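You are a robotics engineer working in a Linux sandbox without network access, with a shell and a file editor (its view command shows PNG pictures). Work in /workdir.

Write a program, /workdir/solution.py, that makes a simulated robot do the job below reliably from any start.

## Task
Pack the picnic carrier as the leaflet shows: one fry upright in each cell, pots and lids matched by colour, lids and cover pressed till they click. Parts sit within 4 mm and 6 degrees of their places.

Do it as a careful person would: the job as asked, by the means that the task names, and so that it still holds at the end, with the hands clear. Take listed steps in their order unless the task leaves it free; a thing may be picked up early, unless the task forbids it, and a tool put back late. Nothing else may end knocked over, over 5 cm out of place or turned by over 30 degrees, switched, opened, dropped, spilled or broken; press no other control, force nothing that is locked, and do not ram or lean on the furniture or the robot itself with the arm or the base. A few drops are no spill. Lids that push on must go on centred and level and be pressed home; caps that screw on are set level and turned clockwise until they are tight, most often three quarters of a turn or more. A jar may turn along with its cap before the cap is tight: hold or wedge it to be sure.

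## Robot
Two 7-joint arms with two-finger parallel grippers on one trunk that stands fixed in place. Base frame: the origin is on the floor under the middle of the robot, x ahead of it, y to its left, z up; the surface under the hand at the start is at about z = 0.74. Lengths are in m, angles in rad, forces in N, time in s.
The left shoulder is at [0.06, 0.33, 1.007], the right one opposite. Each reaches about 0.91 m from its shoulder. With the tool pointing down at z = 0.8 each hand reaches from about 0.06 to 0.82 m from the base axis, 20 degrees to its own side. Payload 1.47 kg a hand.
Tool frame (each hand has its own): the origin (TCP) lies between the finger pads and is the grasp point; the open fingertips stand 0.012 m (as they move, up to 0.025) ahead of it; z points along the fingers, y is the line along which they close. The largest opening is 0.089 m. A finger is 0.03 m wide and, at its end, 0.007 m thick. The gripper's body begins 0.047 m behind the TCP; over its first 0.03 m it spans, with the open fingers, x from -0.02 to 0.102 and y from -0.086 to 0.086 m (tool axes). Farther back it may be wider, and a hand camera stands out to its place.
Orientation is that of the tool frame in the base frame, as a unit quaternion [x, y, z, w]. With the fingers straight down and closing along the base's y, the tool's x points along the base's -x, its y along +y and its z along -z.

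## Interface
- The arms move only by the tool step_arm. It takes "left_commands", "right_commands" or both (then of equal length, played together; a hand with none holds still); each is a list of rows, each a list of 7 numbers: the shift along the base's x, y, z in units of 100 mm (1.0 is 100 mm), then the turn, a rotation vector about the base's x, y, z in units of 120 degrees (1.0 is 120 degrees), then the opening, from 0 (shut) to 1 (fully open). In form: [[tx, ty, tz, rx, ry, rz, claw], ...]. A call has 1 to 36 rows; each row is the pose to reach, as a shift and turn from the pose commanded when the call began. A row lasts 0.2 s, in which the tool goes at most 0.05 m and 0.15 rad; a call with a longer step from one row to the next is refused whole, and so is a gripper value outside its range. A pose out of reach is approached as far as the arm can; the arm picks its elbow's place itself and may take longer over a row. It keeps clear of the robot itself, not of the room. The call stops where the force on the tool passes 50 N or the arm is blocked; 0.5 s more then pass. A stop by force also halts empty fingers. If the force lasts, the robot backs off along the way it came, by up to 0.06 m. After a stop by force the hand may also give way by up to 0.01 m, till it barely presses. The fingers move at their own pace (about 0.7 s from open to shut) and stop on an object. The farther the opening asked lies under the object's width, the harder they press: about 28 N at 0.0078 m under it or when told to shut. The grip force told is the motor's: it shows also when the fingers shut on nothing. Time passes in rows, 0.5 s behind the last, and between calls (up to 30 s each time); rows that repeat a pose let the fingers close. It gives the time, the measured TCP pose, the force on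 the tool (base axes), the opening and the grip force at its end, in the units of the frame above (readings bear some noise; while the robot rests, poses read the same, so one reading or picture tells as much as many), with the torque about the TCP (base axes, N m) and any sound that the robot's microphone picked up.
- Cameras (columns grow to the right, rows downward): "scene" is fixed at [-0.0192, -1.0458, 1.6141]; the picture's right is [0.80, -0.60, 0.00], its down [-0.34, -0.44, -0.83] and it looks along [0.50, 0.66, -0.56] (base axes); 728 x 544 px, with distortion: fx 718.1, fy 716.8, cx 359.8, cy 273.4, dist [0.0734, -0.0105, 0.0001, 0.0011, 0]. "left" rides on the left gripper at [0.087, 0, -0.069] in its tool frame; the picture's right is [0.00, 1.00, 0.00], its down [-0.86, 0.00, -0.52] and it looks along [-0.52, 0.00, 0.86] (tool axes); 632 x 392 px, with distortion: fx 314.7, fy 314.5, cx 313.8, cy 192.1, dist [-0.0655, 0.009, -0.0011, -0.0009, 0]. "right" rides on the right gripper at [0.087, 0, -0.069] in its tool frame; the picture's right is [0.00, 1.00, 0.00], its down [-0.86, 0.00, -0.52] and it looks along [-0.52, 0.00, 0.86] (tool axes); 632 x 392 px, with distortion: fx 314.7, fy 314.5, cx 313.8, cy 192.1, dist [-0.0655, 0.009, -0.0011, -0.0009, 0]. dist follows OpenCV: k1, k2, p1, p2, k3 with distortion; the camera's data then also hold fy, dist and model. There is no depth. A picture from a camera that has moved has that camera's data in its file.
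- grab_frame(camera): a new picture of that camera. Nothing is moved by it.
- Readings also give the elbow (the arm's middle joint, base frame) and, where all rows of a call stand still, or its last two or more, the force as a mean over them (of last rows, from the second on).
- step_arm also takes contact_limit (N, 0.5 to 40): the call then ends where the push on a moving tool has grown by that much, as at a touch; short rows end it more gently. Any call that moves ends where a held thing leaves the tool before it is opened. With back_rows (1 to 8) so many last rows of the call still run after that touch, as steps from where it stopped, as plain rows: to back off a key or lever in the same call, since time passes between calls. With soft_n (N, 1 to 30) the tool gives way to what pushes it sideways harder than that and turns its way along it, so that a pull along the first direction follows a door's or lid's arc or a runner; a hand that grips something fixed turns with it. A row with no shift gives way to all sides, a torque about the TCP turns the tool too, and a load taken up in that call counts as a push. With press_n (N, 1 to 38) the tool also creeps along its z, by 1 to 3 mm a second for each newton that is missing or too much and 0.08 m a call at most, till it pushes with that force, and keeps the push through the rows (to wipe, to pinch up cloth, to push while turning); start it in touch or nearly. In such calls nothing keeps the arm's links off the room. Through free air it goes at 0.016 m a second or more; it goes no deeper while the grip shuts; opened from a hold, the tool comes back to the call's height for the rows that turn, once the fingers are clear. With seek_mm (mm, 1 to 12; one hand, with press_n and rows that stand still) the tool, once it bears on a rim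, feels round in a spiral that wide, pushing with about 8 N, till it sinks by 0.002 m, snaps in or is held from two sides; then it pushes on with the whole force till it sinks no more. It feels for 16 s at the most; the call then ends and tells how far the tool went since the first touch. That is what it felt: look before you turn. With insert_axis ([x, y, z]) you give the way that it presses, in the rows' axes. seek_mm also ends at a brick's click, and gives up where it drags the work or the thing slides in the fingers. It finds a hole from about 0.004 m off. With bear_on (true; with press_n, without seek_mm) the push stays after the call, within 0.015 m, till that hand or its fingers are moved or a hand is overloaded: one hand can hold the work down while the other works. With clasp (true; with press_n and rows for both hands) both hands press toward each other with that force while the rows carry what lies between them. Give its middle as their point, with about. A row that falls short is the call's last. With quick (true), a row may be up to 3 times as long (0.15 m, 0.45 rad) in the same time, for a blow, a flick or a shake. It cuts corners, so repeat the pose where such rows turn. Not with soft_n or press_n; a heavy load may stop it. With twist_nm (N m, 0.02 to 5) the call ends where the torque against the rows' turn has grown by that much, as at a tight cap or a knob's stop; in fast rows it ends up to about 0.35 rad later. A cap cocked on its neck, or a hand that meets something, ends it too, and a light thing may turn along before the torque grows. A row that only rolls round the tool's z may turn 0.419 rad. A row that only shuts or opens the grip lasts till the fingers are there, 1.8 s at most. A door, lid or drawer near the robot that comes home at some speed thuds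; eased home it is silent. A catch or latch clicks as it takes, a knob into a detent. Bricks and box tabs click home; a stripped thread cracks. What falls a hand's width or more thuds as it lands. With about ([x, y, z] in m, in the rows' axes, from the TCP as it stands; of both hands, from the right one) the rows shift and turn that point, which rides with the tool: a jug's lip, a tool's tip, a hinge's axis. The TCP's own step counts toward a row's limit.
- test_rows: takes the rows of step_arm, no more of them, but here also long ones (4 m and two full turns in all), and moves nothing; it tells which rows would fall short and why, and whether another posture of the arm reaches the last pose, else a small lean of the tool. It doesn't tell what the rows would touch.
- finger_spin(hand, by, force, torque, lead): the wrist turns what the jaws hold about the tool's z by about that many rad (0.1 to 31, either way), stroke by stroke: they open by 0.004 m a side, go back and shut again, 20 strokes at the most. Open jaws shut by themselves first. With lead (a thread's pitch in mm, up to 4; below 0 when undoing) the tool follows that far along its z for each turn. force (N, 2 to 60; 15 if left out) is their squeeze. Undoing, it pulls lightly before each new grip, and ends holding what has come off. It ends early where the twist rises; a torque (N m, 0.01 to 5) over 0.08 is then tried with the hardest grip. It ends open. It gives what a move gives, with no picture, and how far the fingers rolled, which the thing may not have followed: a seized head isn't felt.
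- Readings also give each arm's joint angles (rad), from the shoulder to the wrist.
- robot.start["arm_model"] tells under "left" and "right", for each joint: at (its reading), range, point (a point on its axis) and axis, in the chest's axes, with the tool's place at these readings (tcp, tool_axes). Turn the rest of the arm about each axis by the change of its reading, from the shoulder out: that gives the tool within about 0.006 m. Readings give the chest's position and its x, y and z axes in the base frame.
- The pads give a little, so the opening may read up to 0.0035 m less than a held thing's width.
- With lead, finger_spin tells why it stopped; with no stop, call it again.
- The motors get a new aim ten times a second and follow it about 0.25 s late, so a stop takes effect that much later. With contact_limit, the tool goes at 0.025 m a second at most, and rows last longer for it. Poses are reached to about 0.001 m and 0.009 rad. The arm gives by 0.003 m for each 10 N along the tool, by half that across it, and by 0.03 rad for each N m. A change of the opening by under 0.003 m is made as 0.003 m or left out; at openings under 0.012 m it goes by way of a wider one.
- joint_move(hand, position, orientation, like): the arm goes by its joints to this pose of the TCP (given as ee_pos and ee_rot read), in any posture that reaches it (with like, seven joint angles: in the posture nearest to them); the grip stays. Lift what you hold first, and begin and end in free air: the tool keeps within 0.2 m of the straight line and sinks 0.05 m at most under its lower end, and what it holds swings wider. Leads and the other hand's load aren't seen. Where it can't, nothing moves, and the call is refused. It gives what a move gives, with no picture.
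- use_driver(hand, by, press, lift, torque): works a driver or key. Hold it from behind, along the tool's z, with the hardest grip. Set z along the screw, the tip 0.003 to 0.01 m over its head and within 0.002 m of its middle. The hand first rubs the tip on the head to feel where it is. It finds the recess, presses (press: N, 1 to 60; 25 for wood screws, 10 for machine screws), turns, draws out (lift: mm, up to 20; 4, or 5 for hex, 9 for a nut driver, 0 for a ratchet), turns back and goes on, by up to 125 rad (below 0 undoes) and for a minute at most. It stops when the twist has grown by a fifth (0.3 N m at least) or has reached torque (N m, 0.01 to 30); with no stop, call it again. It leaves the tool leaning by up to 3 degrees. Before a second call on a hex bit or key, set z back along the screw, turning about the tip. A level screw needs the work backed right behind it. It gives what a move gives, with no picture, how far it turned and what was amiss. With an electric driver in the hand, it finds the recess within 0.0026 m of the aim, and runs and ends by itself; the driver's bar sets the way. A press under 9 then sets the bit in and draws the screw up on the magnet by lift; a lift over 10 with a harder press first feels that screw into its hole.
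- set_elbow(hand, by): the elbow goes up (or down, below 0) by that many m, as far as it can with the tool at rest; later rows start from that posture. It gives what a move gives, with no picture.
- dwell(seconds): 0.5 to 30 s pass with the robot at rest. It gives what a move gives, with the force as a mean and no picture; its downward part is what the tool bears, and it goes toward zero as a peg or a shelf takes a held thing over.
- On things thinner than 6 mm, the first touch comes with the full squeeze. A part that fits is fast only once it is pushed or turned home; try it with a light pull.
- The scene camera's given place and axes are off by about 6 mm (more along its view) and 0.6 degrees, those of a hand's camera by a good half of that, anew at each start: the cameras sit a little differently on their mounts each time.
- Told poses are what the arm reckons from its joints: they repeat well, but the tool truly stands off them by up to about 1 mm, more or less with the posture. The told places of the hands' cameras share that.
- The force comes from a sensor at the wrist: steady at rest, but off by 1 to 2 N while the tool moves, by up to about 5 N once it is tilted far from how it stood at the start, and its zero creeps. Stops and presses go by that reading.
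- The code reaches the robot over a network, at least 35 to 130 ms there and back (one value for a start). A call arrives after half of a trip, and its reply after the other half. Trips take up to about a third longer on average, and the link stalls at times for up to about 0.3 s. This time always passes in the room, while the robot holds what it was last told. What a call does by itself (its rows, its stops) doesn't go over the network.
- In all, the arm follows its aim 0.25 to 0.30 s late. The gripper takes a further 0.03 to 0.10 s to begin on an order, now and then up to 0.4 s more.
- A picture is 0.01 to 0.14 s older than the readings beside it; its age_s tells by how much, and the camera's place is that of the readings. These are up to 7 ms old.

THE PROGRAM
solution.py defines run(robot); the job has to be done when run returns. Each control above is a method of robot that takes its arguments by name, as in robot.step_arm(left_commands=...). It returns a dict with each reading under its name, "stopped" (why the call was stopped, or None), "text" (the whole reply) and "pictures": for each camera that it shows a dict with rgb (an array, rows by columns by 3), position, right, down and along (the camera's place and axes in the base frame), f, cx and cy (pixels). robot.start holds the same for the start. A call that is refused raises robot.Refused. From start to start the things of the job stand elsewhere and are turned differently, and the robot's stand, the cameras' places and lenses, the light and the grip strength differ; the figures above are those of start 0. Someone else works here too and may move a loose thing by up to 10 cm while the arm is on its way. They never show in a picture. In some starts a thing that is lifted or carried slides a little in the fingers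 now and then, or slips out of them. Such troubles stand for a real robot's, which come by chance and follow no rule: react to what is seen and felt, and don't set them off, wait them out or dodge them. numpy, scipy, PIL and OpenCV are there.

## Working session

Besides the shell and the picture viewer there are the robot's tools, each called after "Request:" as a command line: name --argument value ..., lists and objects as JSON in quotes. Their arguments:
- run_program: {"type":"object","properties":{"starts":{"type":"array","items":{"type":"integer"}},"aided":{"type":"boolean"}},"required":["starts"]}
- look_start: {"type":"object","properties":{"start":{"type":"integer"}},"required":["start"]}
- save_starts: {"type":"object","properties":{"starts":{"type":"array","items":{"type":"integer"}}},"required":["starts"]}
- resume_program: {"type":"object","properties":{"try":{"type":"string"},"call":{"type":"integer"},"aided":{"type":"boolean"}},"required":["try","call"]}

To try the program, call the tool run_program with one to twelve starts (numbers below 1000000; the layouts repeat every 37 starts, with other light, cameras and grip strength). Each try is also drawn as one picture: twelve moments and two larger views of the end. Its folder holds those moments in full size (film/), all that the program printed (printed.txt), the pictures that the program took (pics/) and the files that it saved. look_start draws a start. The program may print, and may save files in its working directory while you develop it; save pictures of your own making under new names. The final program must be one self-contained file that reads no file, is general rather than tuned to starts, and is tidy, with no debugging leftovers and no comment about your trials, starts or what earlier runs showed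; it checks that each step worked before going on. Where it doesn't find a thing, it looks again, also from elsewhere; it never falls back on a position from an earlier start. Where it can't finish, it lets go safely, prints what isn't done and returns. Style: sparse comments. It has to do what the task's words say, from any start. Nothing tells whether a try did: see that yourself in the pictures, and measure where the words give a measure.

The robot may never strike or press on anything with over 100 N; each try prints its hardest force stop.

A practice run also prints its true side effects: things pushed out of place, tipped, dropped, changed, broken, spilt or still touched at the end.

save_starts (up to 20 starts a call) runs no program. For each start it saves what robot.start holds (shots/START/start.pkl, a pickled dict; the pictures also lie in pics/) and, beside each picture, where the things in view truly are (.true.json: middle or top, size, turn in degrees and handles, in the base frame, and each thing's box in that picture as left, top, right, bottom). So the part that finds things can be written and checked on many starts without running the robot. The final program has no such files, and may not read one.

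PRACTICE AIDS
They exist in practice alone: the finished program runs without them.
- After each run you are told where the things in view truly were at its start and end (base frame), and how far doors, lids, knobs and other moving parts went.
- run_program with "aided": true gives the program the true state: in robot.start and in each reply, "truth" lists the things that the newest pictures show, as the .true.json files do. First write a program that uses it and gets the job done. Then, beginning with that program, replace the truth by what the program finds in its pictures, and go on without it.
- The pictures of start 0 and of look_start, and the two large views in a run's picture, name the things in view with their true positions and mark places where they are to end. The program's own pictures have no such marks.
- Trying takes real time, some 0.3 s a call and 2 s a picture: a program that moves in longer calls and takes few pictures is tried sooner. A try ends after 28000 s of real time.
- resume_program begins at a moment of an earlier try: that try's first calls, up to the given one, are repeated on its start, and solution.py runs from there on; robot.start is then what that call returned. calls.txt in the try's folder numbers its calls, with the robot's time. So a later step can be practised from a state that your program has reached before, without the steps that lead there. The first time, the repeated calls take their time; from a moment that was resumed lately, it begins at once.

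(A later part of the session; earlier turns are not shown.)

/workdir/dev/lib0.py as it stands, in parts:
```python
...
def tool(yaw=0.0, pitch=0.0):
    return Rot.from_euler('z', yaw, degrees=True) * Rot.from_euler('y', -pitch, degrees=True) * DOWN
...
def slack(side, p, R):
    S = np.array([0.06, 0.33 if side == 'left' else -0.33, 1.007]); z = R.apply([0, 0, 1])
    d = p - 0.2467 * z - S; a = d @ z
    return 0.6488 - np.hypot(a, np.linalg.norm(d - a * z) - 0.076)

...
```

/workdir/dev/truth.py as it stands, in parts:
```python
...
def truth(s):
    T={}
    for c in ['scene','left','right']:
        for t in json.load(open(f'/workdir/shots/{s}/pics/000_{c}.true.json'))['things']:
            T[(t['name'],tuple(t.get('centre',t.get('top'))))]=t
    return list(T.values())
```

```bash
cd /workdir; cat solution.py; cat dev/lib0.py
```

```text
import numpy as np, cv2, pickle, time
from scipy.spatial.transform import Rotation as Rot

DOWN = Rot.from_quat([0, 1, 0, 0])
def tool(yaw=0.0, pitch=0.0):
    return Rot.from_euler('z', yaw, degrees=True) * Rot.from_euler('y', -pitch, degrees=True) * DOWN
CAMP = np.array([0.087, 0, -0.069]); CAMA = np.array([-0.517, 0, 0.856])
def slack(side, p, R):
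    S = np.array([0.06, 0.33 if side == 'left' else -0.33, 1.007]); z = R.apply([0, 0, 1])
    d = p - 0.2467 * z - S; a = d @ z
    return 0.6488 - np.hypot(a, np.linalg.norm(d - a * z) - 0.076)

class Arm:
    def __init__(s, robot, side):
        s.robot, s.side = robot, side
        s.take(robot.start); s.claw = 1.0; s.yaw = 0; s.pitch = 0
    def take(s, r):
        s.last = r
        s.p = np.array(r[s.side + '_ee_pos']); s.R = Rot.from_quat(r[s.side + '_ee_rot'])
    def move(s, p=None, yaw=None, pitch=None, claw=None, step=0.045, **kw):
        p = s.p if p is None else np.array(p, float)
        yaw = s.yaw if yaw is None else yaw; pitch = s.pitch if pitch is None else pitch
        claw = s.claw if claw is None else claw
        n = max(1, int(np.ceil(max(np.linalg.norm(p - s.p) / step, np.hypot(yaw - s.yaw, pitch - s.pitch) / 7.5))))
        poses = [(s.p + (p - s.p) * k / n, tool(s.yaw + (yaw - s.yaw) * k / n, s.pitch + (pitch - s.pitch) * k / n)) for k in range(1, n + 1)]
        for i in range(0, n, 20):
            part = poses[i:i + 20]; q, R = part[0]
            rv = (R * s.R.inv()).as_rotvec()
            m = int(np.ceil(max(np.linalg.norm(q - s.p) / 0.048, np.linalg.norm(rv) / 0.145)))
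            part = [(s.p + (q - s.p) * k / m, Rot.from_rotvec(rv * k / m) * s.R) for k in range(1, m)] + part
            rows = [list((q - s.p) * 10) + list((R * s.R.inv()).as_rotvec() / np.radians(120)) + [claw] for q, R in part]
            r = s.robot.step_arm(**{s.side + '_commands': rows}, **kw)
            s.take(r)
        s.yaw, s.pitch, s.claw = yaw, pitch, claw
        e = np.linalg.norm(s.p - p); ea = (s.R * tool(yaw, pitch).inv()).magnitude()
        if e > 0.003 or r['stopped'] or ea > 0.02: print('short', s.side, p.round(3), yaw, pitch, round(e, 4), round(ea, 3), r['stopped'], 'slack', round(slack(s.side, p, tool(yaw, pitch)), 3), r[s.side + '_joint angles'])
        return r
    def look(s, P, yaw, pitch, d, tag=''):
        T = tool(yaw, pitch)
        p = np.array(P) - T.apply(CAMA) * d - T.apply(CAMP)
        z = max(p[2], 0.88)
        if min(slack(s.side, p, T), slack(s.side, np.array([*p[:2], z]), T)) < 0.005:
            print('skip', s.side, tag, yaw, pitch); return
        if s.p[2] < z - 0.01: s.move([*s.p[:2], z])
        if abs(yaw - s.yaw) > 60: s.move([s.p[0] - 0.08, s.p[1], max(z, s.p[2])], pitch=0); s.move([p[0] - 0.08, p[1], z], yaw, 0)
        s.move([*p[:2], z], yaw, pitch)
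        if z > p[2]: s.move(p, yaw, pitch)
        return s.snap(tag)
    def snap(s, tag=''):
        g = s.robot.grab_frame(camera=s.side)
        c = dict(g['pictures'][s.side]); c['tcp'] = s.p; c['quat'] = s.R.as_quat(); c['tag'] = tag; c['side'] = s.side; c['truth'] = g.get('truth')
        c['yaw'], c['pitch'] = s.yaw, s.pitch
        PICS.append(c)
        return c
PICS = []

def tipz(w): return np.interp(w, [0, .022, .049, .07, .089], [.0245, .025, .023, .0185, .012])
def info(a, r, tag):
    s = a.side
    extra = [l for l in r['text'].split('\n') if not l.startswith(('left', 'right', 'chest', 'clock'))]
    print(tag, 'p', (np.array(r[s + '_ee_pos']) * 1000).round(1), 'F', r[s + '_wrist_force'], 'T', r[s + '_wrist_torque'], 'open', r[s + '_opening'], r[s + '_gripper_force'], extra)
def fine(a, p, w=None, n=1, tag='', **kw):
    if w is not None: a.claw = w / 0.0889
    d = np.array(p) - a.p; rv = (tool(a.yaw, a.pitch) * a.R.inv()).as_rotvec() / np.radians(120)
    n = max(n, int(np.ceil(np.linalg.norm(d) / 0.03)))
    rows = [list(d * k / n * 10) + list(rv * k / n) + [a.claw] for k in range(1, n + 1)]
    r = a.robot.step_arm(**{a.side + '_commands': rows + rows[-1:] * 2}, **kw); a.take(r)
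    if tag: info(a, r, tag + ' err ' + str(((a.p - p) * 1000).round(1)))
    return r
def grip(a, w, tag=''):
    a.claw = w / 0.0889
    r = a.robot.step_arm(**{a.side + '_commands': [[0] * 6 + [a.claw]] * 2}); a.take(r); info(a, r, tag)
def local(B, x, y):
    t = np.radians(B[2]); return np.array([B[0] + x * np.cos(t) - y * np.sin(t), B[1] + x * np.sin(t) + y * np.cos(t)]) / 1000
def show(a, names):
    c = a.snap()
    print('   truth', [(t['name'], t['centre'], t['yaw'], t['tilt']) for t in c['truth'] if any(n in t['name'] for n in names)])
def carry(a, src, z0, yaw0, w, opn, dst, z1, yaw1, name, lim=5, squeeze=0.005, hover=0.025, rel=0.006):
    a.move([*a.p[:2], 0.89]); a.move([*src, 0.89], yaw0, 0, claw=opn / 0.0889)
    fine(a, [*src, z0 + 0.04]); fine(a, [*src, z0], tag='at ' + name)
    grip(a, max(0, w - squeeze), 'grip'); a.snap()
    a.move([*src, 0.89]); a.move([*dst, 0.89], yaw1)
    fine(a, [*dst, z1 + hover]); fine(a, [*dst, z1 + hover], tag='hover'); a.snap()
    fine(a, [*dst, z1 - 0.003], n=8, tag='down', contact_limit=lim)

def run(robot):
    R = Arm(robot, 'right'); L = Arm(robot, 'left')
    R.move([0.42, -0.35, 1.0], -30)
    B = (650.39, 16.85, 89.48); Z = 0.7405
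    L.move([0.45, 0.3, 0.95], 30)
    z = Z + 0.049 + tipz(0.02)
    carry(L, (0.475, 0.304), z, 134, 0.02, 0.04, local(B, 53.5, -3.5), z + 0.006, 89.5, 'ice', hover=0.03, squeeze=0.008)
    grip(L, 0.026, 'release'); L.move([*L.p[:2], 0.87]); show(L, ['ice', 'base'])
    H = (492, 138.9, 143.54)
    z = Z + 0.034 + tipz(0.005)
    carry(L, local(H, 0, 31.75), z, 143.54, 0.0055, 0.025, local(B, -30, -27.5 - 31.75), z + 0.006, 269.48, 'holder', hover=0.03, squeeze=0.008)
    grip(L, 0.016, 'release'); L.move([*L.p[:2], 0.87]); show(L, ['holder', 'base'])
    K = (689.72, 181.18, -103.74)
    z = Z + 0.044 + tipz(0.003)
    def side_look():
        R.look([*L.p[:2], L.p[2] - 0.045], -10, 35, 0.3, 'side') if 0 else None
    carry(L, local(K, 0, 39.5), z, 76.26, 0.003, 0.02, local(B, -30, -27.5), z + 0.003, 89.48, 'long', hover=0.05, squeeze=0.008)
    grip(L, 0.014, 'release'); L.move([*L.p[:2], 0.87]); show(L, ['long', 'holder', 'base'])
    for y, x in [(-0.5, -16.5), (-40.5, 16.5)]:
        carry(L, local(K, 0, y), z, 76.26, 0.003, 0.02, local(B, -30 + x, -27.5), z + 0.003 + 0.0165, 179.48, 'short', hover=0.037, squeeze=0.008)
        grip(L, 0.014, 'release'); L.move([*L.p[:2], 0.87]); show(L, ['short', 'holder', 'base'])
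    for (fx, fy, az), cell, y0, p0, y1, p1, w in [((0.623, 0.320, 17), (0, -16.5), 17, 30, 179.48, -60, 0.0), ((0.611, 0.369, 11), (33, -16.5), 191, -50, -0.52, 40, 0.0165), ((0.600, 0.409, 18), (-33, -16.5), 198, -45, -0.52, 45, 0.012)]:
        d = np.array([np.cos(np.radians(az)), np.sin(np.radians(az)), 0]); s = 0.012
        G = np.array([fx, fy, Z + 0.0222]) - d * (0.038 - s)
        T = tool(y0, p0); p = G - T.apply([0, 0, 0.025])
        L.move([0.52, 0.25, 0.93], pitch=0); L.move([0.52, 0.3, 0.93], y0, 0)
        L.move([*p[:2], 0.9], y0, p0, claw=0.032 / 0.0889); fine(L, p + [0, 0, 0.04]); L.snap(); fine(L, p, tag='at fry', n=6, contact_limit=4)
        grip(L, w, 'grip'); L.snap(); L.move([*p[:2], 0.86]); L.move([0.52, 0.25, 0.9], pitch=0); L.move([0.52, 0.2, 0.9], y1, 0)
        T = tool(y1, p1); p = np.array([*local(B, -30 + cell[0], -27.5 + cell[1]), Z + 0.009 + 0.076 - s]) - T.apply([0, 0, 0.025])
        L.move(p + [0, 0, 0.075], y1, p1); fine(L, p + [0, 0, 0.06], tag='hover'); L.snap()
        fine(L, p - [0, 0, 0.003], n=12, tag='down', contact_limit=2)
        grip(L, 0.025, 'release'); fine(L, L.p + [0, 0, 0.05], n=4); show(L, ['zucc', 'holder', 'base'])
    L.move([0.5, 0.35, 0.95], pitch=0); L.move(yaw=40)
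    C = (751.22, -367.64, -62.06); Z = 0.7416
    z = Z + 0.086 + tipz(0.015)
    R.move([0.6, -0.35, 0.92], -62.06, 0)
    R.move([*local(C, 0, 0), 0.9], claw=0.04 / 0.0889); fine(R, [*local(C, 0, 0), z], tag='at cover', n=6, contact_limit=4); grip(R, 0, 'grip'); R.snap()
    R.move([*local(C, 0, 0), 0.9]); R.move([0.68, -0.3, 0.96]); B = (651.97, 18.36, 89.5); R.move([*local(B, 0, 0), 0.955], -90.5); R.snap()
    fine(R, [*local(B, 0, 0), z + 0.035], n=4, tag='hover'); R.snap()
    fine(R, [*local(B, 0, 0), z + 0.012], n=8, tag='down', contact_limit=3); R.snap()
    for f in (6, 10, 15, 20, 25, 30):
        r = robot.step_arm(right_commands=[[0] * 6 + [R.claw]] * 6, press_n=f, soft_n=2); R.take(r); info(R, r, 'press_n %d' % f)
    grip(R, 0.04, 'release'); R.move(R.p + [0, 0, 0.05]); show(R, ['cover', 'base'])
    pickle.dump(PICS, open('exp.pkl', 'wb'))
import numpy as np, cv2, pickle, time
from scipy.spatial.transform import Rotation as Rot

DOWN = Rot.from_quat([0, 1, 0, 0])
def tool(yaw=0.0, pitch=0.0):
    return Rot.from_euler('z', yaw, degrees=True) * Rot.from_euler('y', -pitch, degrees=True) * DOWN
CAMP = np.array([0.087, 0, -0.069]); CAMA = np.array([-0.517, 0, 0.856])
def slack(side, p, R):
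    S = np.array([0.06, 0.33 if side == 'left' else -0.33, 1.007]); z = R.apply([0, 0, 1])
    d = p - 0.2467 * z - S; a = d @ z
    return 0.6488 - np.hypot(a, np.linalg.norm(d - a * z) - 0.076)

class Arm:
    def __init__(s, robot, side):
        s.robot, s.side = robot, side
        s.take(robot.start); s.claw = 1.0; s.yaw = 0; s.pitch = 0
    def take(s, r):
        s.last = r
        s.p = np.array(r[s.side + '_ee_pos']); s.R = Rot.from_quat(r[s.side + '_ee_rot'])
    def move(s, p=None, yaw=None, pitch=None, claw=None, step=0.045, **kw):
        p = s.p if p is None else np.array(p, float)
        yaw = s.yaw if yaw is None else yaw; pitch = s.pitch if pitch is None else pitch
        claw = s.claw if claw is None else claw
        n = max(1, int(np.ceil(max(np.linalg.norm(p - s.p) / step, np.hypot(yaw - s.yaw, pitch - s.pitch) / 7.5))))
        poses = [(s.p + (p - s.p) * k / n, tool(s.yaw + (yaw - s.yaw) * k / n, s.pitch + (pitch - s.pitch) * k / n)) for k in range(1, n + 1)]
        for i in range(0, n, 20):
            part = poses[i:i + 20]; q, R = part[0]
            rv = (R * s.R.inv()).as_rotvec()
            m = int(np.ceil(max(np.linalg.norm(q - s.p) / 0.048, np.linalg.norm(rv) / 0.145)))
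            part = [(s.p + (q - s.p) * k / m, Rot.from_rotvec(rv * k / m) * s.R) for k in range(1, m)] + part
            rows = [list((q - s.p) * 10) + list((R * s.R.inv()).as_rotvec() / np.radians(120)) + [claw] for q, R in part]
            r = s.robot.step_arm(**{s.side + '_commands': rows}, **kw)
            s.take(r)
        s.yaw, s.pitch, s.claw = yaw, pitch, claw
        e = np.linalg.norm(s.p - p); ea = (s.R * tool(yaw, pitch).inv()).magnitude()
        if e > 0.003 or r['stopped'] or ea > 0.02: print('short', s.side, p.round(3), yaw, pitch, round(e, 4), round(ea, 3), r['stopped'], 'slack', round(slack(s.side, p, tool(yaw, pitch)), 3), r[s.side + '_joint angles'])
        return r
    def look(s, P, yaw, pitch, d, tag=''):
        T = tool(yaw, pitch)
        p = np.array(P) - T.apply(CAMA) * d - T.apply(CAMP)
        z = max(p[2], 0.88)
        if min(slack(s.side, p, T), slack(s.side, np.array([*p[:2], z]), T)) < 0.005:
            print('skip', s.side, tag, yaw, pitch); return
        if s.p[2] < z - 0.01: s.move([*s.p[:2], z])
        if abs(yaw - s.yaw) > 60: s.move([s.p[0] - 0.08, s.p[1], max(z, s.p[2])], pitch=0); s.move([p[0] - 0.08, p[1], z], yaw, 0)
        s.move([*p[:2], z], yaw, pitch)
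        if z > p[2]: s.move(p, yaw, pitch)
        return s.snap(tag)
    def snap(s, tag=''):
        g = s.robot.grab_frame(camera=s.side)
        c = dict(g['pictures'][s.side]); c['tcp'] = s.p; c['quat'] = s.R.as_quat(); c['tag'] = tag; c['side'] = s.side; c['truth'] = g.get('truth')
        c['yaw'], c['pitch'] = s.yaw, s.pitch
        PICS.append(c)
        return c
PICS = []
```

View /workdir/start0/pics/000_scene.png

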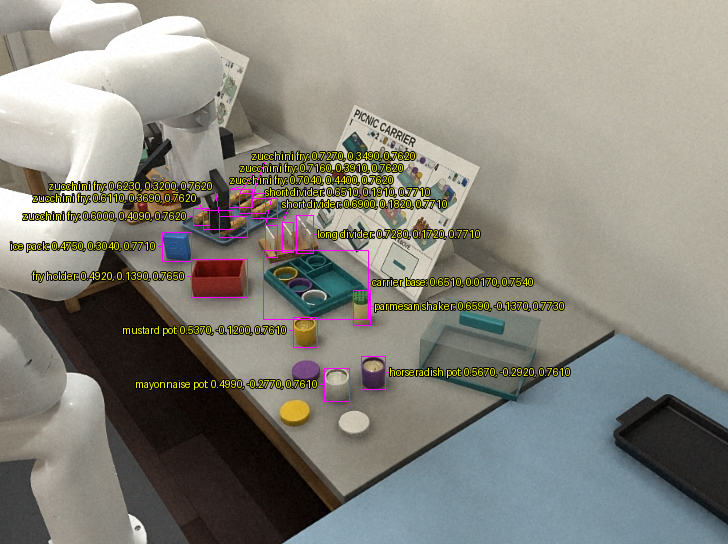

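```bash
cd /workdir; cat dev/geo.py; cat dev/montage.py; ls runs/009_start0 runs/009_start0/pics | head -80
```

```text
# dev-only: edge fitting with free shape parameters
import numpy as np, cv2, pickle
from scipy.spatial.transform import Rotation as Rot
from scipy.optimize import least_squares
from scipy.ndimage import map_coordinates
MOUNT={'left':np.zeros(6),'right':np.zeros(6)}
def campose(c,m=None):
    m=MOUNT[c['side']] if m is None else m
    R=np.array([c['right'],c['down'],c['along']],float).T
    u,_,vt=np.linalg.svd(R); R=u@vt
    return R@Rot.from_rotvec(m[:3]).as_matrix(), np.array(c['position'])+R@m[3:]
def proj(c,P,m=None):
    R,p=campose(c,m); q=(np.asarray(P)-p)@R
    x,y=q[...,0]/q[...,2],q[...,1]/q[...,2]; k1,k2,p1,p2,k3=c['dist']; r=x*x+y*y
    f=1+r*(k1+r*(k2+r*k3))
    return np.stack([c['f']*(x*f+2*p1*x*y+p2*(r+2*x*x))+c['cx'], c['fy']*(y*f+p1*(r+2*y*y)+2*p2*x*y)+c['cy']],-1)
def rays(c,uv):
    K=np.array([[c['f'],0,c['cx']],[0,c['fy'],c['cy']],[0,0,1.]])
    n=cv2.undistortPoints(np.array(uv,float).reshape(-1,1,2),K,np.array(c['dist'],float)).reshape(-1,2)
    return np.c_[n,np.ones(len(n))]@campose(c)[0].T
def onz(c,uv,z):
    d=rays(c,uv); p=campose(c)[1]
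    return p+d*((z-p[2])/d[:,2])[:,None]
def tri(cs,uvs):
    A=np.zeros((3,3)); b=np.zeros(3)
    for c,uv in zip(cs,uvs):
        d=rays(c,[uv])[0]; d/=np.linalg.norm(d); M=np.eye(3)-np.outer(d,d); A+=M; b+=M@campose(c)[1]
    X=np.linalg.solve(A,b)
    return X,[np.linalg.norm(proj(c,X)-uv).round(2) for c,uv in zip(cs,uvs)]
def line(a,b,n=12,m=0.08):
    a,b=np.array(a,float),np.array(b,float); t=np.linspace(m,1-m,n)[:,None]
    return np.c_[a+(b-a)*t,np.tile((b-a)/np.linalg.norm(b-a),(n,1))]
def rect(hx,hy,z,cx=0,cy=0,n=14):
    C=[(cx+hx,cy+hy,z),(cx-hx,cy+hy,z),(cx-hx,cy-hy,z),(cx+hx,cy-hy,z)]
    return np.vstack([line(C[i],C[(i+1)%4],n) for i in range(4)])
def circ(r,z,cx=0,cy=0,n=40):
    a=np.arange(n)*2*np.pi/n
    return np.c_[cx+r*np.cos(a),cy+r*np.sin(a),np.full(n,z),-np.sin(a),np.cos(a),np.zeros(n)]
def hidden(P,eye,solids):
    d=eye-P; L=np.linalg.norm(d,axis=1); d=d/L[:,None]; d[np.abs(d)<1e-9]=1e-9; out=np.zeros(len(P),bool)
    for s in solids:
        if s[0]=='b':
            lo,hi=np.array(s[1])+.15,np.array(s[2])-.15; a,b=(lo-P)/d,(hi-P)/d
            out|=np.maximum(np.minimum(a,b).max(1),0.3)<np.maximum(a,b).min(1)
        else:
            _,cx,cy,r,ri,z0,z1=s; a,b=(z0+.15-P[:,2])/d[:,2],(z1-.15-P[:,2])/d[:,2]
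            t0,t1=np.maximum(np.minimum(a,b),0.3),np.maximum(a,b)
            q=P[:,:2]-[cx,cy]; A=(d[:,:2]**2).sum(1); B=(q*d[:,:2]).sum(1)/A
            def iv(r):
                D=B*B-((q*q).sum(1)-r*r)/A; s=np.sqrt(np.maximum(D,0)); return -B-s,-B+s
            a,b=iv(r-.15); t0,t1=np.maximum(t0,a),np.minimum(t1,b); h=t0<t1
            if ri: a,b=iv(ri+.15); h&=~((a<=t0)&(b>=t1))
            out|=h
    return out
def feat(c):
    if 'F' not in c:
        c['F']=cv2.GaussianBlur(np.sqrt(c['rgb'].astype(np.float32)/255)*0+c['rgb'].astype(np.float32),(0,0),0.6)
        m=np.zeros(c['rgb'].shape[:2],np.uint8)
        cv2.fillPoly(m,[np.array([(165,243),(195,243),(212,305),(165,392),(45,392),(80,345),(110,340)]),np.array([(430,243),(465,243),(520,340),(550,350),(590,392),(465,392),(412,305)])],1)
        c['M']=m
    return c['F']
def measure(c,uv,n,R):
    F=feat(c); s=np.arange(-R-1,R+1.01,0.5); t=np.c_[-n[:,1],n[:,0]]
    pr=0
    for k in (-1.5,0,1.5):
        q=(uv[:,None]+s[None,:,None]*n[:,None]+k*t[:,None]).astype(np.float32)
        pr=pr+cv2.remap(F,q[...,0],q[...,1],cv2.INTER_CUBIC)/3
    g=np.linalg.norm(pr[:,2:]-pr[:,:-2],axis=2); s=s[1:-1]
    pk=(g[:,1:-1]>=g[:,:-2])&(g[:,1:-1]>g[:,2:]); sc=g[:,1:-1]*pk*np.exp(-0.5*(s[1:-1]/R)**2)
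    j=sc.argmax(1)+1; i=np.arange(len(j)); a,b,d=g[i,j-1],g[i,j],g[i,j+1]
    off=s[j]+0.25*(a-d)/np.minimum(a-2*b+d,-1e-6)
    return off,b*(sc.max(1)>0)
def world(E,pose):
    R=Rot.from_euler('z',pose[2],degrees=True).as_matrix(); t=np.array([pose[0],pose[1],pose[3]])/1000
    return E[:,:3]@R.T/1000+t,E[:,3:]@R.T,R,t
def fit(views,model,par,free,cal=(),radii=(6,4,3,2,1.5,1.5),thr=5,verbose=True,pre=None):
    """par: dict incl. x,y,yaw,z (mm,deg); model(par)->(dict of edges, solids)"""
    def build(p):
        E,S=model(p); return np.vstack(list(E.values())),S,np.concatenate([[k]*len(v) for k,v in E.items()])
    pose=lambda p:(p['x'],p['y'],p['yaw'],p['z'])
    for Rr in radii:
        E,S,names=build(par); W,T,R,t=world(E,pose(par)); obs=[]
        for c in views:
            feat(c); eye=(campose(c)[1]-t)@R*1000
            uv=proj(c,W); tg=proj(c,W+T*1e-4)-uv; tg/=np.linalg.norm(tg,axis=1)[:,None]+1e-12; n=np.c_[-tg[:,1],tg[:,0]]
            ok=~hidden(E[:,:3],eye,S)&(uv[:,0]>8)&(uv[:,0]<623)&(uv[:,1]>8)&(uv[:,1]<383)&((W-campose(c)[1])@campose(c)[0][:,2]>0.05)
            if pre: ok&=pre(E,names,eye)
            i=np.where(ok)[0]; i=i[c['M'][uv[i,1].astype(int),uv[i,0].astype(int)]==0]
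            if len(i)==0: continue
            off,g=measure(c,uv[i],n[i],Rr); k=g>thr; i=i[k]
            obs.append((c,i,uv[i]+n[i]*off[k,None],n[i],np.minimum(g[k]/20,1)**.5))
        def res(v,raw=False):
            p=dict(par); p.update(zip(free,v)); M=dict(MOUNT)
            for j,s in enumerate(cal): M[s]=v[len(free)+6*j:][:6]/1000
            W=world(build(p)[0],pose(p))[0]
            r=[((proj(c,W[i],M[c['side']])-m)*n).sum(1)*(1 if raw else w) for c,i,m,n,w in obs]
            if raw: return r
            return np.concatenate(r+[(v-v0)*0.02])
        v0=np.array([par[k] for k in free]+[x*1000 for s in cal for x in MOUNT[s]],float)
        o=least_squares(res,v0,loss='cauchy',f_scale=Rr/4,max_nfev=12,diff_step=None,x_scale=1.0)
        par.update(zip(free,o.x))
        for j,s in enumerate(cal): MOUNT[s]=o.x[len(free)+6*j:][:6]/1000
    r=res(o.x,True); nm=np.concatenate([names[i] for _,i,*_ in obs]); rr=np.concatenate(r)
    if verbose:
        print({k:round(float(par[k]),2) for k in free}); 
        for s in cal: print(s,(MOUNT[s]*1000).round(2))
        print('mad/view',[round(float(np.median(abs(x))),2) for x in r])
        print({k:(int((nm==k).sum()),round(float(np.median(abs(rr[nm==k]))),2)) for k in dict.fromkeys(nm)})
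    return par
def draw(c,model,par,box=None,scale=3,gain=1.4):
    E,S=model(par); E=np.vstack(list(E.values())); W,T,R,t=world(E,(par['x'],par['y'],par['yaw'],par['z']))
    uv=proj(c,W)[~hidden(E[:,:3],(campose(c)[1]-t)@R*1000,S)]
    if box is None: box=np.r_[np.clip(uv.min(0)-12,0,None),uv.max(0)+12].astype(int)
    im=cv2.resize(np.clip(c['rgb'][box[1]:box[3],box[0]:box[2],::-1]*gain,0,255).astype(np.uint8),None,fx=scale,fy=scale,interpolation=cv2.INTER_CUBIC)
    for p in (uv-box[:2]+.5)*scale-.5: cv2.circle(im,tuple((p*16).astype(int)),20,(0,0,255) if c['tag']!='holder' else (0,255,0),-1,cv2.LINE_AA,4)
    return im
def ortho(c,par,z,hx,hy,res=0.2,gain=1.4):
    X,Y=np.meshgrid(np.arange(-hx,hx,res),np.arange(hy,-hy,-res)); E=np.zeros((X.size,6)); E[:,0]=X.ravel(); E[:,1]=Y.ravel(); E[:,2]=z
    uv=proj(c,world(E,(par['x'],par['y'],par['yaw'],par['z']))[0]).astype(np.float32)
    return np.clip(cv2.remap(c['rgb'][...,::-1].astype(np.float32),uv[:,0].reshape(X.shape),uv[:,1].reshape(X.shape),cv2.INTER_CUBIC)*gain,0,255).astype(np.uint8)
import sys, cv2, numpy as np
def montage(files, out, cols=2, scale=1.0, labels=None):
    ims=[cv2.imread(f) if isinstance(f,str) else f for f in files]
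    h=max(i.shape[0] for i in ims); w=max(i.shape[1] for i in ims)
    rows=(len(ims)+cols-1)//cols
    M=np.zeros((rows*h,cols*w,3),np.uint8)
    for k,i in enumerate(ims):
        i=i.copy()
        if labels: cv2.putText(i,str(labels[k]),(5,20),0,0.6,(0,255,255),2)
        M[k//cols*h:k//cols*h+i.shape[0],k%cols*w:k%cols*w+i.shape[1]]=i
    if scale!=1: M=cv2.resize(M,None,fx=scale,fy=scale,interpolation=cv2.INTER_AREA if scale<1 else cv2.INTER_CUBIC)
    cv2.imwrite(out,M)
if __name__=='__main__':
    montage(sys.argv[4:],sys.argv[1],int(sys.argv[2]),float(sys.argv[3]),[f[-22:] for f in sys.argv[4:]])
runs/009_start0:
calls.txt
exp.pkl
film
film.png
pics
printed.txt
solution.py

runs/009_start0/pics:
000_left.json
000_left.png
000_right.json
000_right.png
000_scene.json
000_scene.png
009_left.json
009_left.png
015_left.json
015_left.png
020_left.json
020_left.png
027_left.json
027_left.png
034_left.json
034_left.png
038_left.json
038_left.png
047_left.json
047_left.png
053_left.json
053_left.png
058_left.json
058_left.png
065_left.json
065_left.png
072_left.json
072_left.png
077_left.json
077_left.png
084_left.json
084_left.png
091_left.json
091_left.png
095_left.json
095_left.png
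103_left.json
103_left.png
106_left.json
106_left.png
115_left.json
115_left.png
120_left.json
120_left.png
126_left.json
126_left.png
129_left.json
129_left.png
138_left.json
138_left.png
142_left.json
142_left.png
149_left.json
149_left.png
153_left.json
153_left.png
161_left.json
161_left.png
165_left.json
165_left.png
173_right.json
173_right.png
178_right.json
178_right.png
180_right.json
180_right.png
182_right.json
182_right.png
192_right.json
192_right.png
```

```bash
cd /workdir; P=runs/009_start0/pics; python dev/montage.py tmp/m.png 3 0.75 $P/009_left.png $P/015_left.png $P/027_left.png $P/047_left.png $P/053_left.png $P/058_left.png $P/065_left.png $P/072_left.png $P/077_left.png $P/103_left.png $P/106_left.png $P/115_left.png
```

```text
(no output)
```

View /workdir/tmp/m.png

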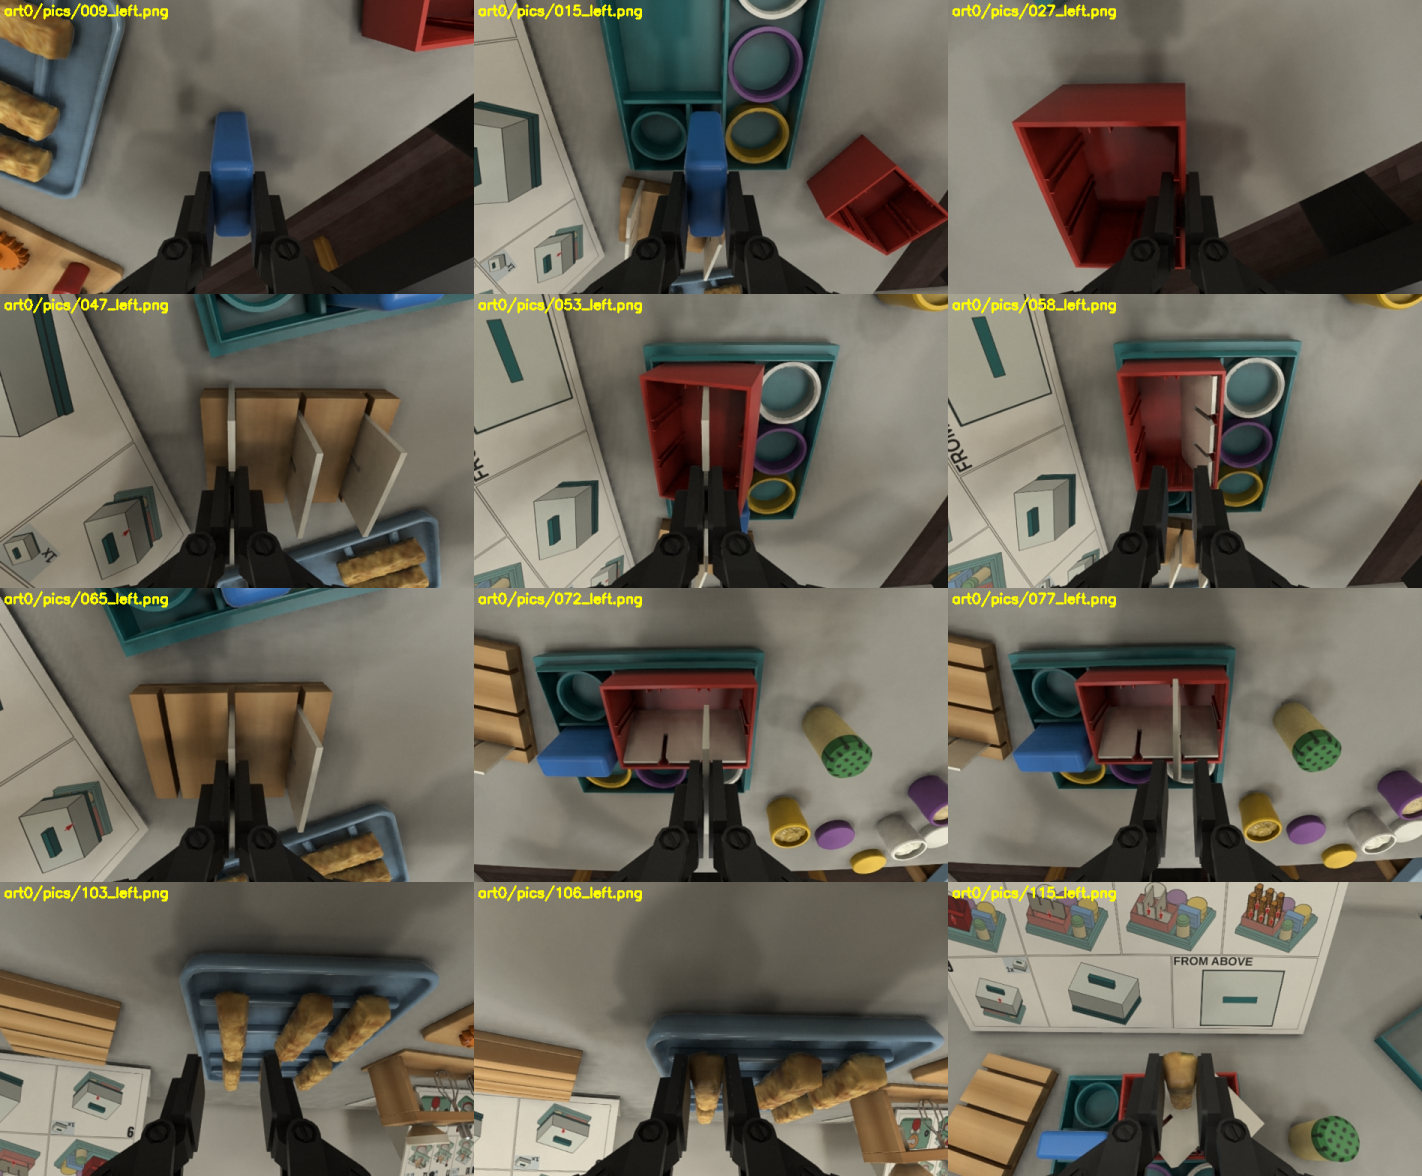

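```bash
cd /workdir; cat dev/truth.py
cat > tmp/reach.py <<'E'
import sys; sys.path.insert(0,'dev')
from truth import truth
from lib0 import *
def best(side,p,ax,tmax=45):
    # ax: azimuth of lean plane; tip fixed
    out=[]
    for t in range(-tmax,tmax+1,5):
        R=tool(ax,t); out.append((slack(side,p-R.apply([0,0,.025]),R),t))
    return max(out)[0]*1000, slack(side,p+[0,0,.025],tool(0,0))*1000
for s in range(37):
    T=truth(s)
    T=T if isinstance(T,list) else list(T.values())
    b=[t for t in T if t['name']=='carrier base']
    if not b: print(s,'nobase'); continue
    b=b[0]; c=np.array(b['centre']); y=b['yaw']
    def loc(x,yy,z):
        a=np.radians(y); return np.array([c[0]+(x*np.cos(a)-yy*np.sin(a))/1000,c[1]+(x*np.sin(a)+yy*np.cos(a))/1000,.74+z/1000])
    o='%2d base %.2f %5.2f %4d |'%(s,c[0],c[1],y)
    o+=' potsR %4d'%min(best('right',loc(x,37,60),y,0)[1] for x in(-55,0,55))
    o+=' longL %4d %4d'%best('left',loc(-30,-27.5,95),y)
    o+=' shortL %4d %4d'%min(best('left',loc(-30+x,-27.5,95),y+90) for x in (-16.5,16.5))
    o+=' | rack'
    for t in T:
        if 'divider' in t['name']:
            p=np.array(t['centre']);p[2]=.80
            o+=' %s %4d %4d'%(t['name'][0],*best('left',p,t['yaw']))
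    print(o)
E
python tmp/reach.py
```

```text
import json, numpy as np
def truth(s):
    T={}
    for c in ['scene','left','right']:
        for t in json.load(open(f'/workdir/shots/{s}/pics/000_{c}.true.json'))['things']:
            T[(t['name'],tuple(t.get('centre',t.get('top'))))]=t
    return list(T.values())
 0 base 0.65  0.02   90 | potsR   36 longL   86    9 shortL  154    1 | rack l   34   34 s   73   73 s  113  113
 1 base 0.53 -0.05  -98 | potsR  106 longL  222  148 shortL  291  139 | rack l  232  181 s  272  217 s  312  253
 2 base 0.66 -0.05  -92 | potsR    2 longL  124   47 shortL  191   39 | rack l   93   62 s  133  100 s  173  138
 3 base 0.62 -0.16   92 | potsR  155 longL   57  -61 shortL   51  -72 | rack l  148   87 s  188  122 s  227  157
 4 base 0.68 -0.04   79 | potsR   32 longL   10  -43 shortL  113  -49 | rack l   23    4 s   63   43 s  103   82
 5 base 0.52  0.01   19 | potsR   81 longL  232  148 shortL  285  139 | rack l  131  118 s  171  157 s  210  196
 6 base 0.64 -0.00   -9 | potsR   -5 longL  229   68 shortL  112   53 | rack l   57   23 s   97   61 s  137   99
 7 base 0.70 -0.09  -85 | potsR  -10 longL   95   -8 shortL  117  -18 | rack l  -70  -78 s  -30  -38 s    9    1
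 8 base 0.60  0.10   12 | potsR  -35 longL  263  128 shortL  218  116 | rack l  131  111 s  171  149 s  212  188
 9 base 0.64 -0.02 -130 | potsR    1 longL   82   63 shortL  232   59 | rack l   52   13 s   92   51 s  131   87
10 base 0.65  0.01  -98 | potsR  -24 longL  122   81 shortL  242   75 | rack l   98   25 s  136   59 s  174   93
11 base 0.66  0.07   97 | potsR   10 longL  111   26 shortL  165   17 | rack l  127  117 s  167  156 s  207  195
12 base 0.69 -0.09  167 | potsR   22 longL  108  -58 shortL  -31  -74 | rack l   -9  -17 s   30   22 s   70   61
13 base 0.61  0.08  -16 | potsR  -27 longL  306  132 shortL  134  116 | rack l   64   49 s  103   88 s  143  127
14 base 0.64 -0.12 -112 | potsR   41 longL   45   17 shortL  183   13 | rack l   48   18 s   88   57 s  128   94
15 base 0.68  0.06  177 | potsR  -32 longL  194   26 shortL   49   10 | rack l   83   70 s  123  109 s  163  148
16 base 0.59  0.09  -83 | potsR  -16 longL  247  171 shortL  314  163 | rack l   93   83 s  133  122 s  173  161
17 base 0.61  0.05 -178 | potsR   20 longL  240   80 shortL  128   65 | rack l   65   60 s  105  100 s  144  139
18 base 0.73 -0.10  161 | potsR  -13 longL   70 -102 shortL  -98 -118 | rack l   68  -23 s  104    8 s  141   39
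19 base 0.59 -0.06  -90 | potsR   63 longL  188   93 shortL  224   84 | rack l  128   76 s  168  113 s  208  149
20 base 0.64  0.06  -94 | potsR  -34 longL  158  113 shortL  273  107 | rack l   57   24 s   97   62 s  137   99
21 base 0.65 -0.04   93 | potsR   69 longL   75  -22 shortL  109  -31 | rack l  172  107 s  211  142 s  250  177
22 base 0.57  0.01    2 | potsR   44 longL  255  118 shortL  205  105 | rack l   86   60 s  126   99 s  166  137
23 base 0.71 -0.05  -90 | potsR  -42 longL   82    4 shortL  148   -3 | rack l   17    7 s   58   46 s   98   86
24 base 0.68 -0.03 -105 | potsR  -32 longL   55   29 shortL  196   25 | rack l   -2   -5 s   38   34 s   77   73
25 base 0.52 -0.10  -33 | potsR  150 longL  281  108 shortL  116   93 | rack l  127   82 s  166  119 s  206  156
26 base 0.57  0.03  -99 | potsR   27 longL  196  155 shortL  316  149 | rack l   67   67 s  106  106 s  145  145
27 base 0.65  0.09  -90 | potsR  -60 longL  166  119 shortL  278  113 | rack l  129   81 s  169  118 s  208  153
28 base 0.67 -0.14    4 | potsR   21 longL   73  -49 shortL   58  -60 | rack l   48  -30 s   85    2 s  123   36
29 base 0.58 -0.08   80 | potsR  140 longL   93   14 shortL  157    6 | rack l  113   45 s  151   80 s  190  115
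30 base 0.62 -0.03  151 | potsR   80 longL  198   22 shortL    5    5 | rack l   60   50 s   99   89 s  140  128
31 base 0.56 -0.12   38 | potsR  131 longL   27   19 shortL  191   17 | rack l  126   84 s  166  122 s  206  158
32 base 0.65 -0.03    3 | potsR   -8 longL  174   35 shortL  121   21 | rack l   47   -1 s   87   36 s  126   72
33 base 0.69  0.09   53 | potsR  -75 longL   54   29 shortL  197   25 | rack l    9    7 s   48   47 s   88   86
34 base 0.60  0.09  -16 | potsR  -27 longL  318  143 shortL  143  127 | rack l  117   78 s  158  115 s  197  152
35 base 0.63  0.02   36 | potsR   -5 longL  108   53 shortL  208   46 | rack l   88   88 s  128  128 s  168  168
36 base 0.65  0.01  -82 | potsR  -18 longL  176   81 shortL  211   71 | rack l  -46  -46 s   -7   -7 s   33   33
```

```bash
cd /workdir; python - <<'E'
import sys; sys.path.insert(0,'dev')
from truth import truth
for s in (0,7,36):
    print(s,[(t['name'][:9],t['centre'][:2],t['yaw']) for t in truth(s)])
E
python dev/montage.py tmp/m.png 2 0.9 shots/7/pics/000_scene.png shots/36/pics/000_scene.png
```

```text
0 [('carrier b', [0.651, 0.017], 90.0), ('mayonnais', [0.499, -0.277], -90.0), ('horseradi', [0.567, -0.292], -140.0), ('mustard p', [0.537, -0.12], -112.0), ('ice pack', [0.475, 0.304], 134.0), ('parmesan ', [0.659, -0.137], 143.0), ('fry holde', [0.492, 0.139], 144.0), ('long divi', [0.728, 0.172], -104.0), ('short div', [0.69, 0.182], -104.0), ('short div', [0.651, 0.191], -104.0), ('zucchini ', [0.6, 0.409], -72.0), ('zucchini ', [0.611, 0.369], -79.0), ('zucchini ', [0.623, 0.32], -73.0), ('zucchini ', [0.704, 0.44], -77.0), ('zucchini ', [0.716, 0.391], -71.0), ('zucchini ', [0.727, 0.349], -75.0)]
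7 [('carrier b', [0.698, -0.093], -85.0), ('mayonnais', [0.761, -0.34], -102.0), ('horseradi', [0.645, -0.376], -102.0), ('mustard p', [0.665, -0.239], -139.0), ('ice pack', [0.627, 0.048], -2.0), ('parmesan ', [0.573, -0.174], -28.0), ('fry holde', [0.545, -0.052], -102.0), ('long divi', [0.825, 0.096], -100.0), ('short div', [0.786, 0.103], -100.0), ('short div', [0.746, 0.11], -100.0), ('zucchini ', [0.605, 0.298], -82.0), ('zucchini ', [0.609, 0.257], -89.0), ('zucchini ', [0.613, 0.207], -83.0), ('zucchini ', [0.712, 0.311], -87.0), ('zucchini ', [0.717, 0.261], -81.0), ('zucchini ', [0.72, 0.218], -85.0)]
36 [('carrier b', [0.654, 0.01], -82.0), ('mayonnais', [0.653, -0.234], -66.0), ('horseradi', [0.657, -0.367], -172.0), ('mustard p', [0.701, -0.144], 19.0), ('ice pack', [0.553, 0.321], -88.0), ('parmesan ', [0.609, -0.167], -28.0), ('fry holde', [0.622, 0.208], 146.0), ('long divi', [0.813, 0.176], -101.0), ('short div', [0.774, 0.183], -101.0), ('short div', [0.734, 0.191], -101.0), ('zucchini ', [0.677, 0.437], -96.0), ('zucchini ', [0.671, 0.396], -103.0), ('zucchini ', [0.663, 0.346], -97.0), ('zucchini ', [0.784, 0.423], -101.0), ('zucchini ', [0.776, 0.373], -95.0), ('zucchini ', [0.769, 0.331], -99.0)]
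```

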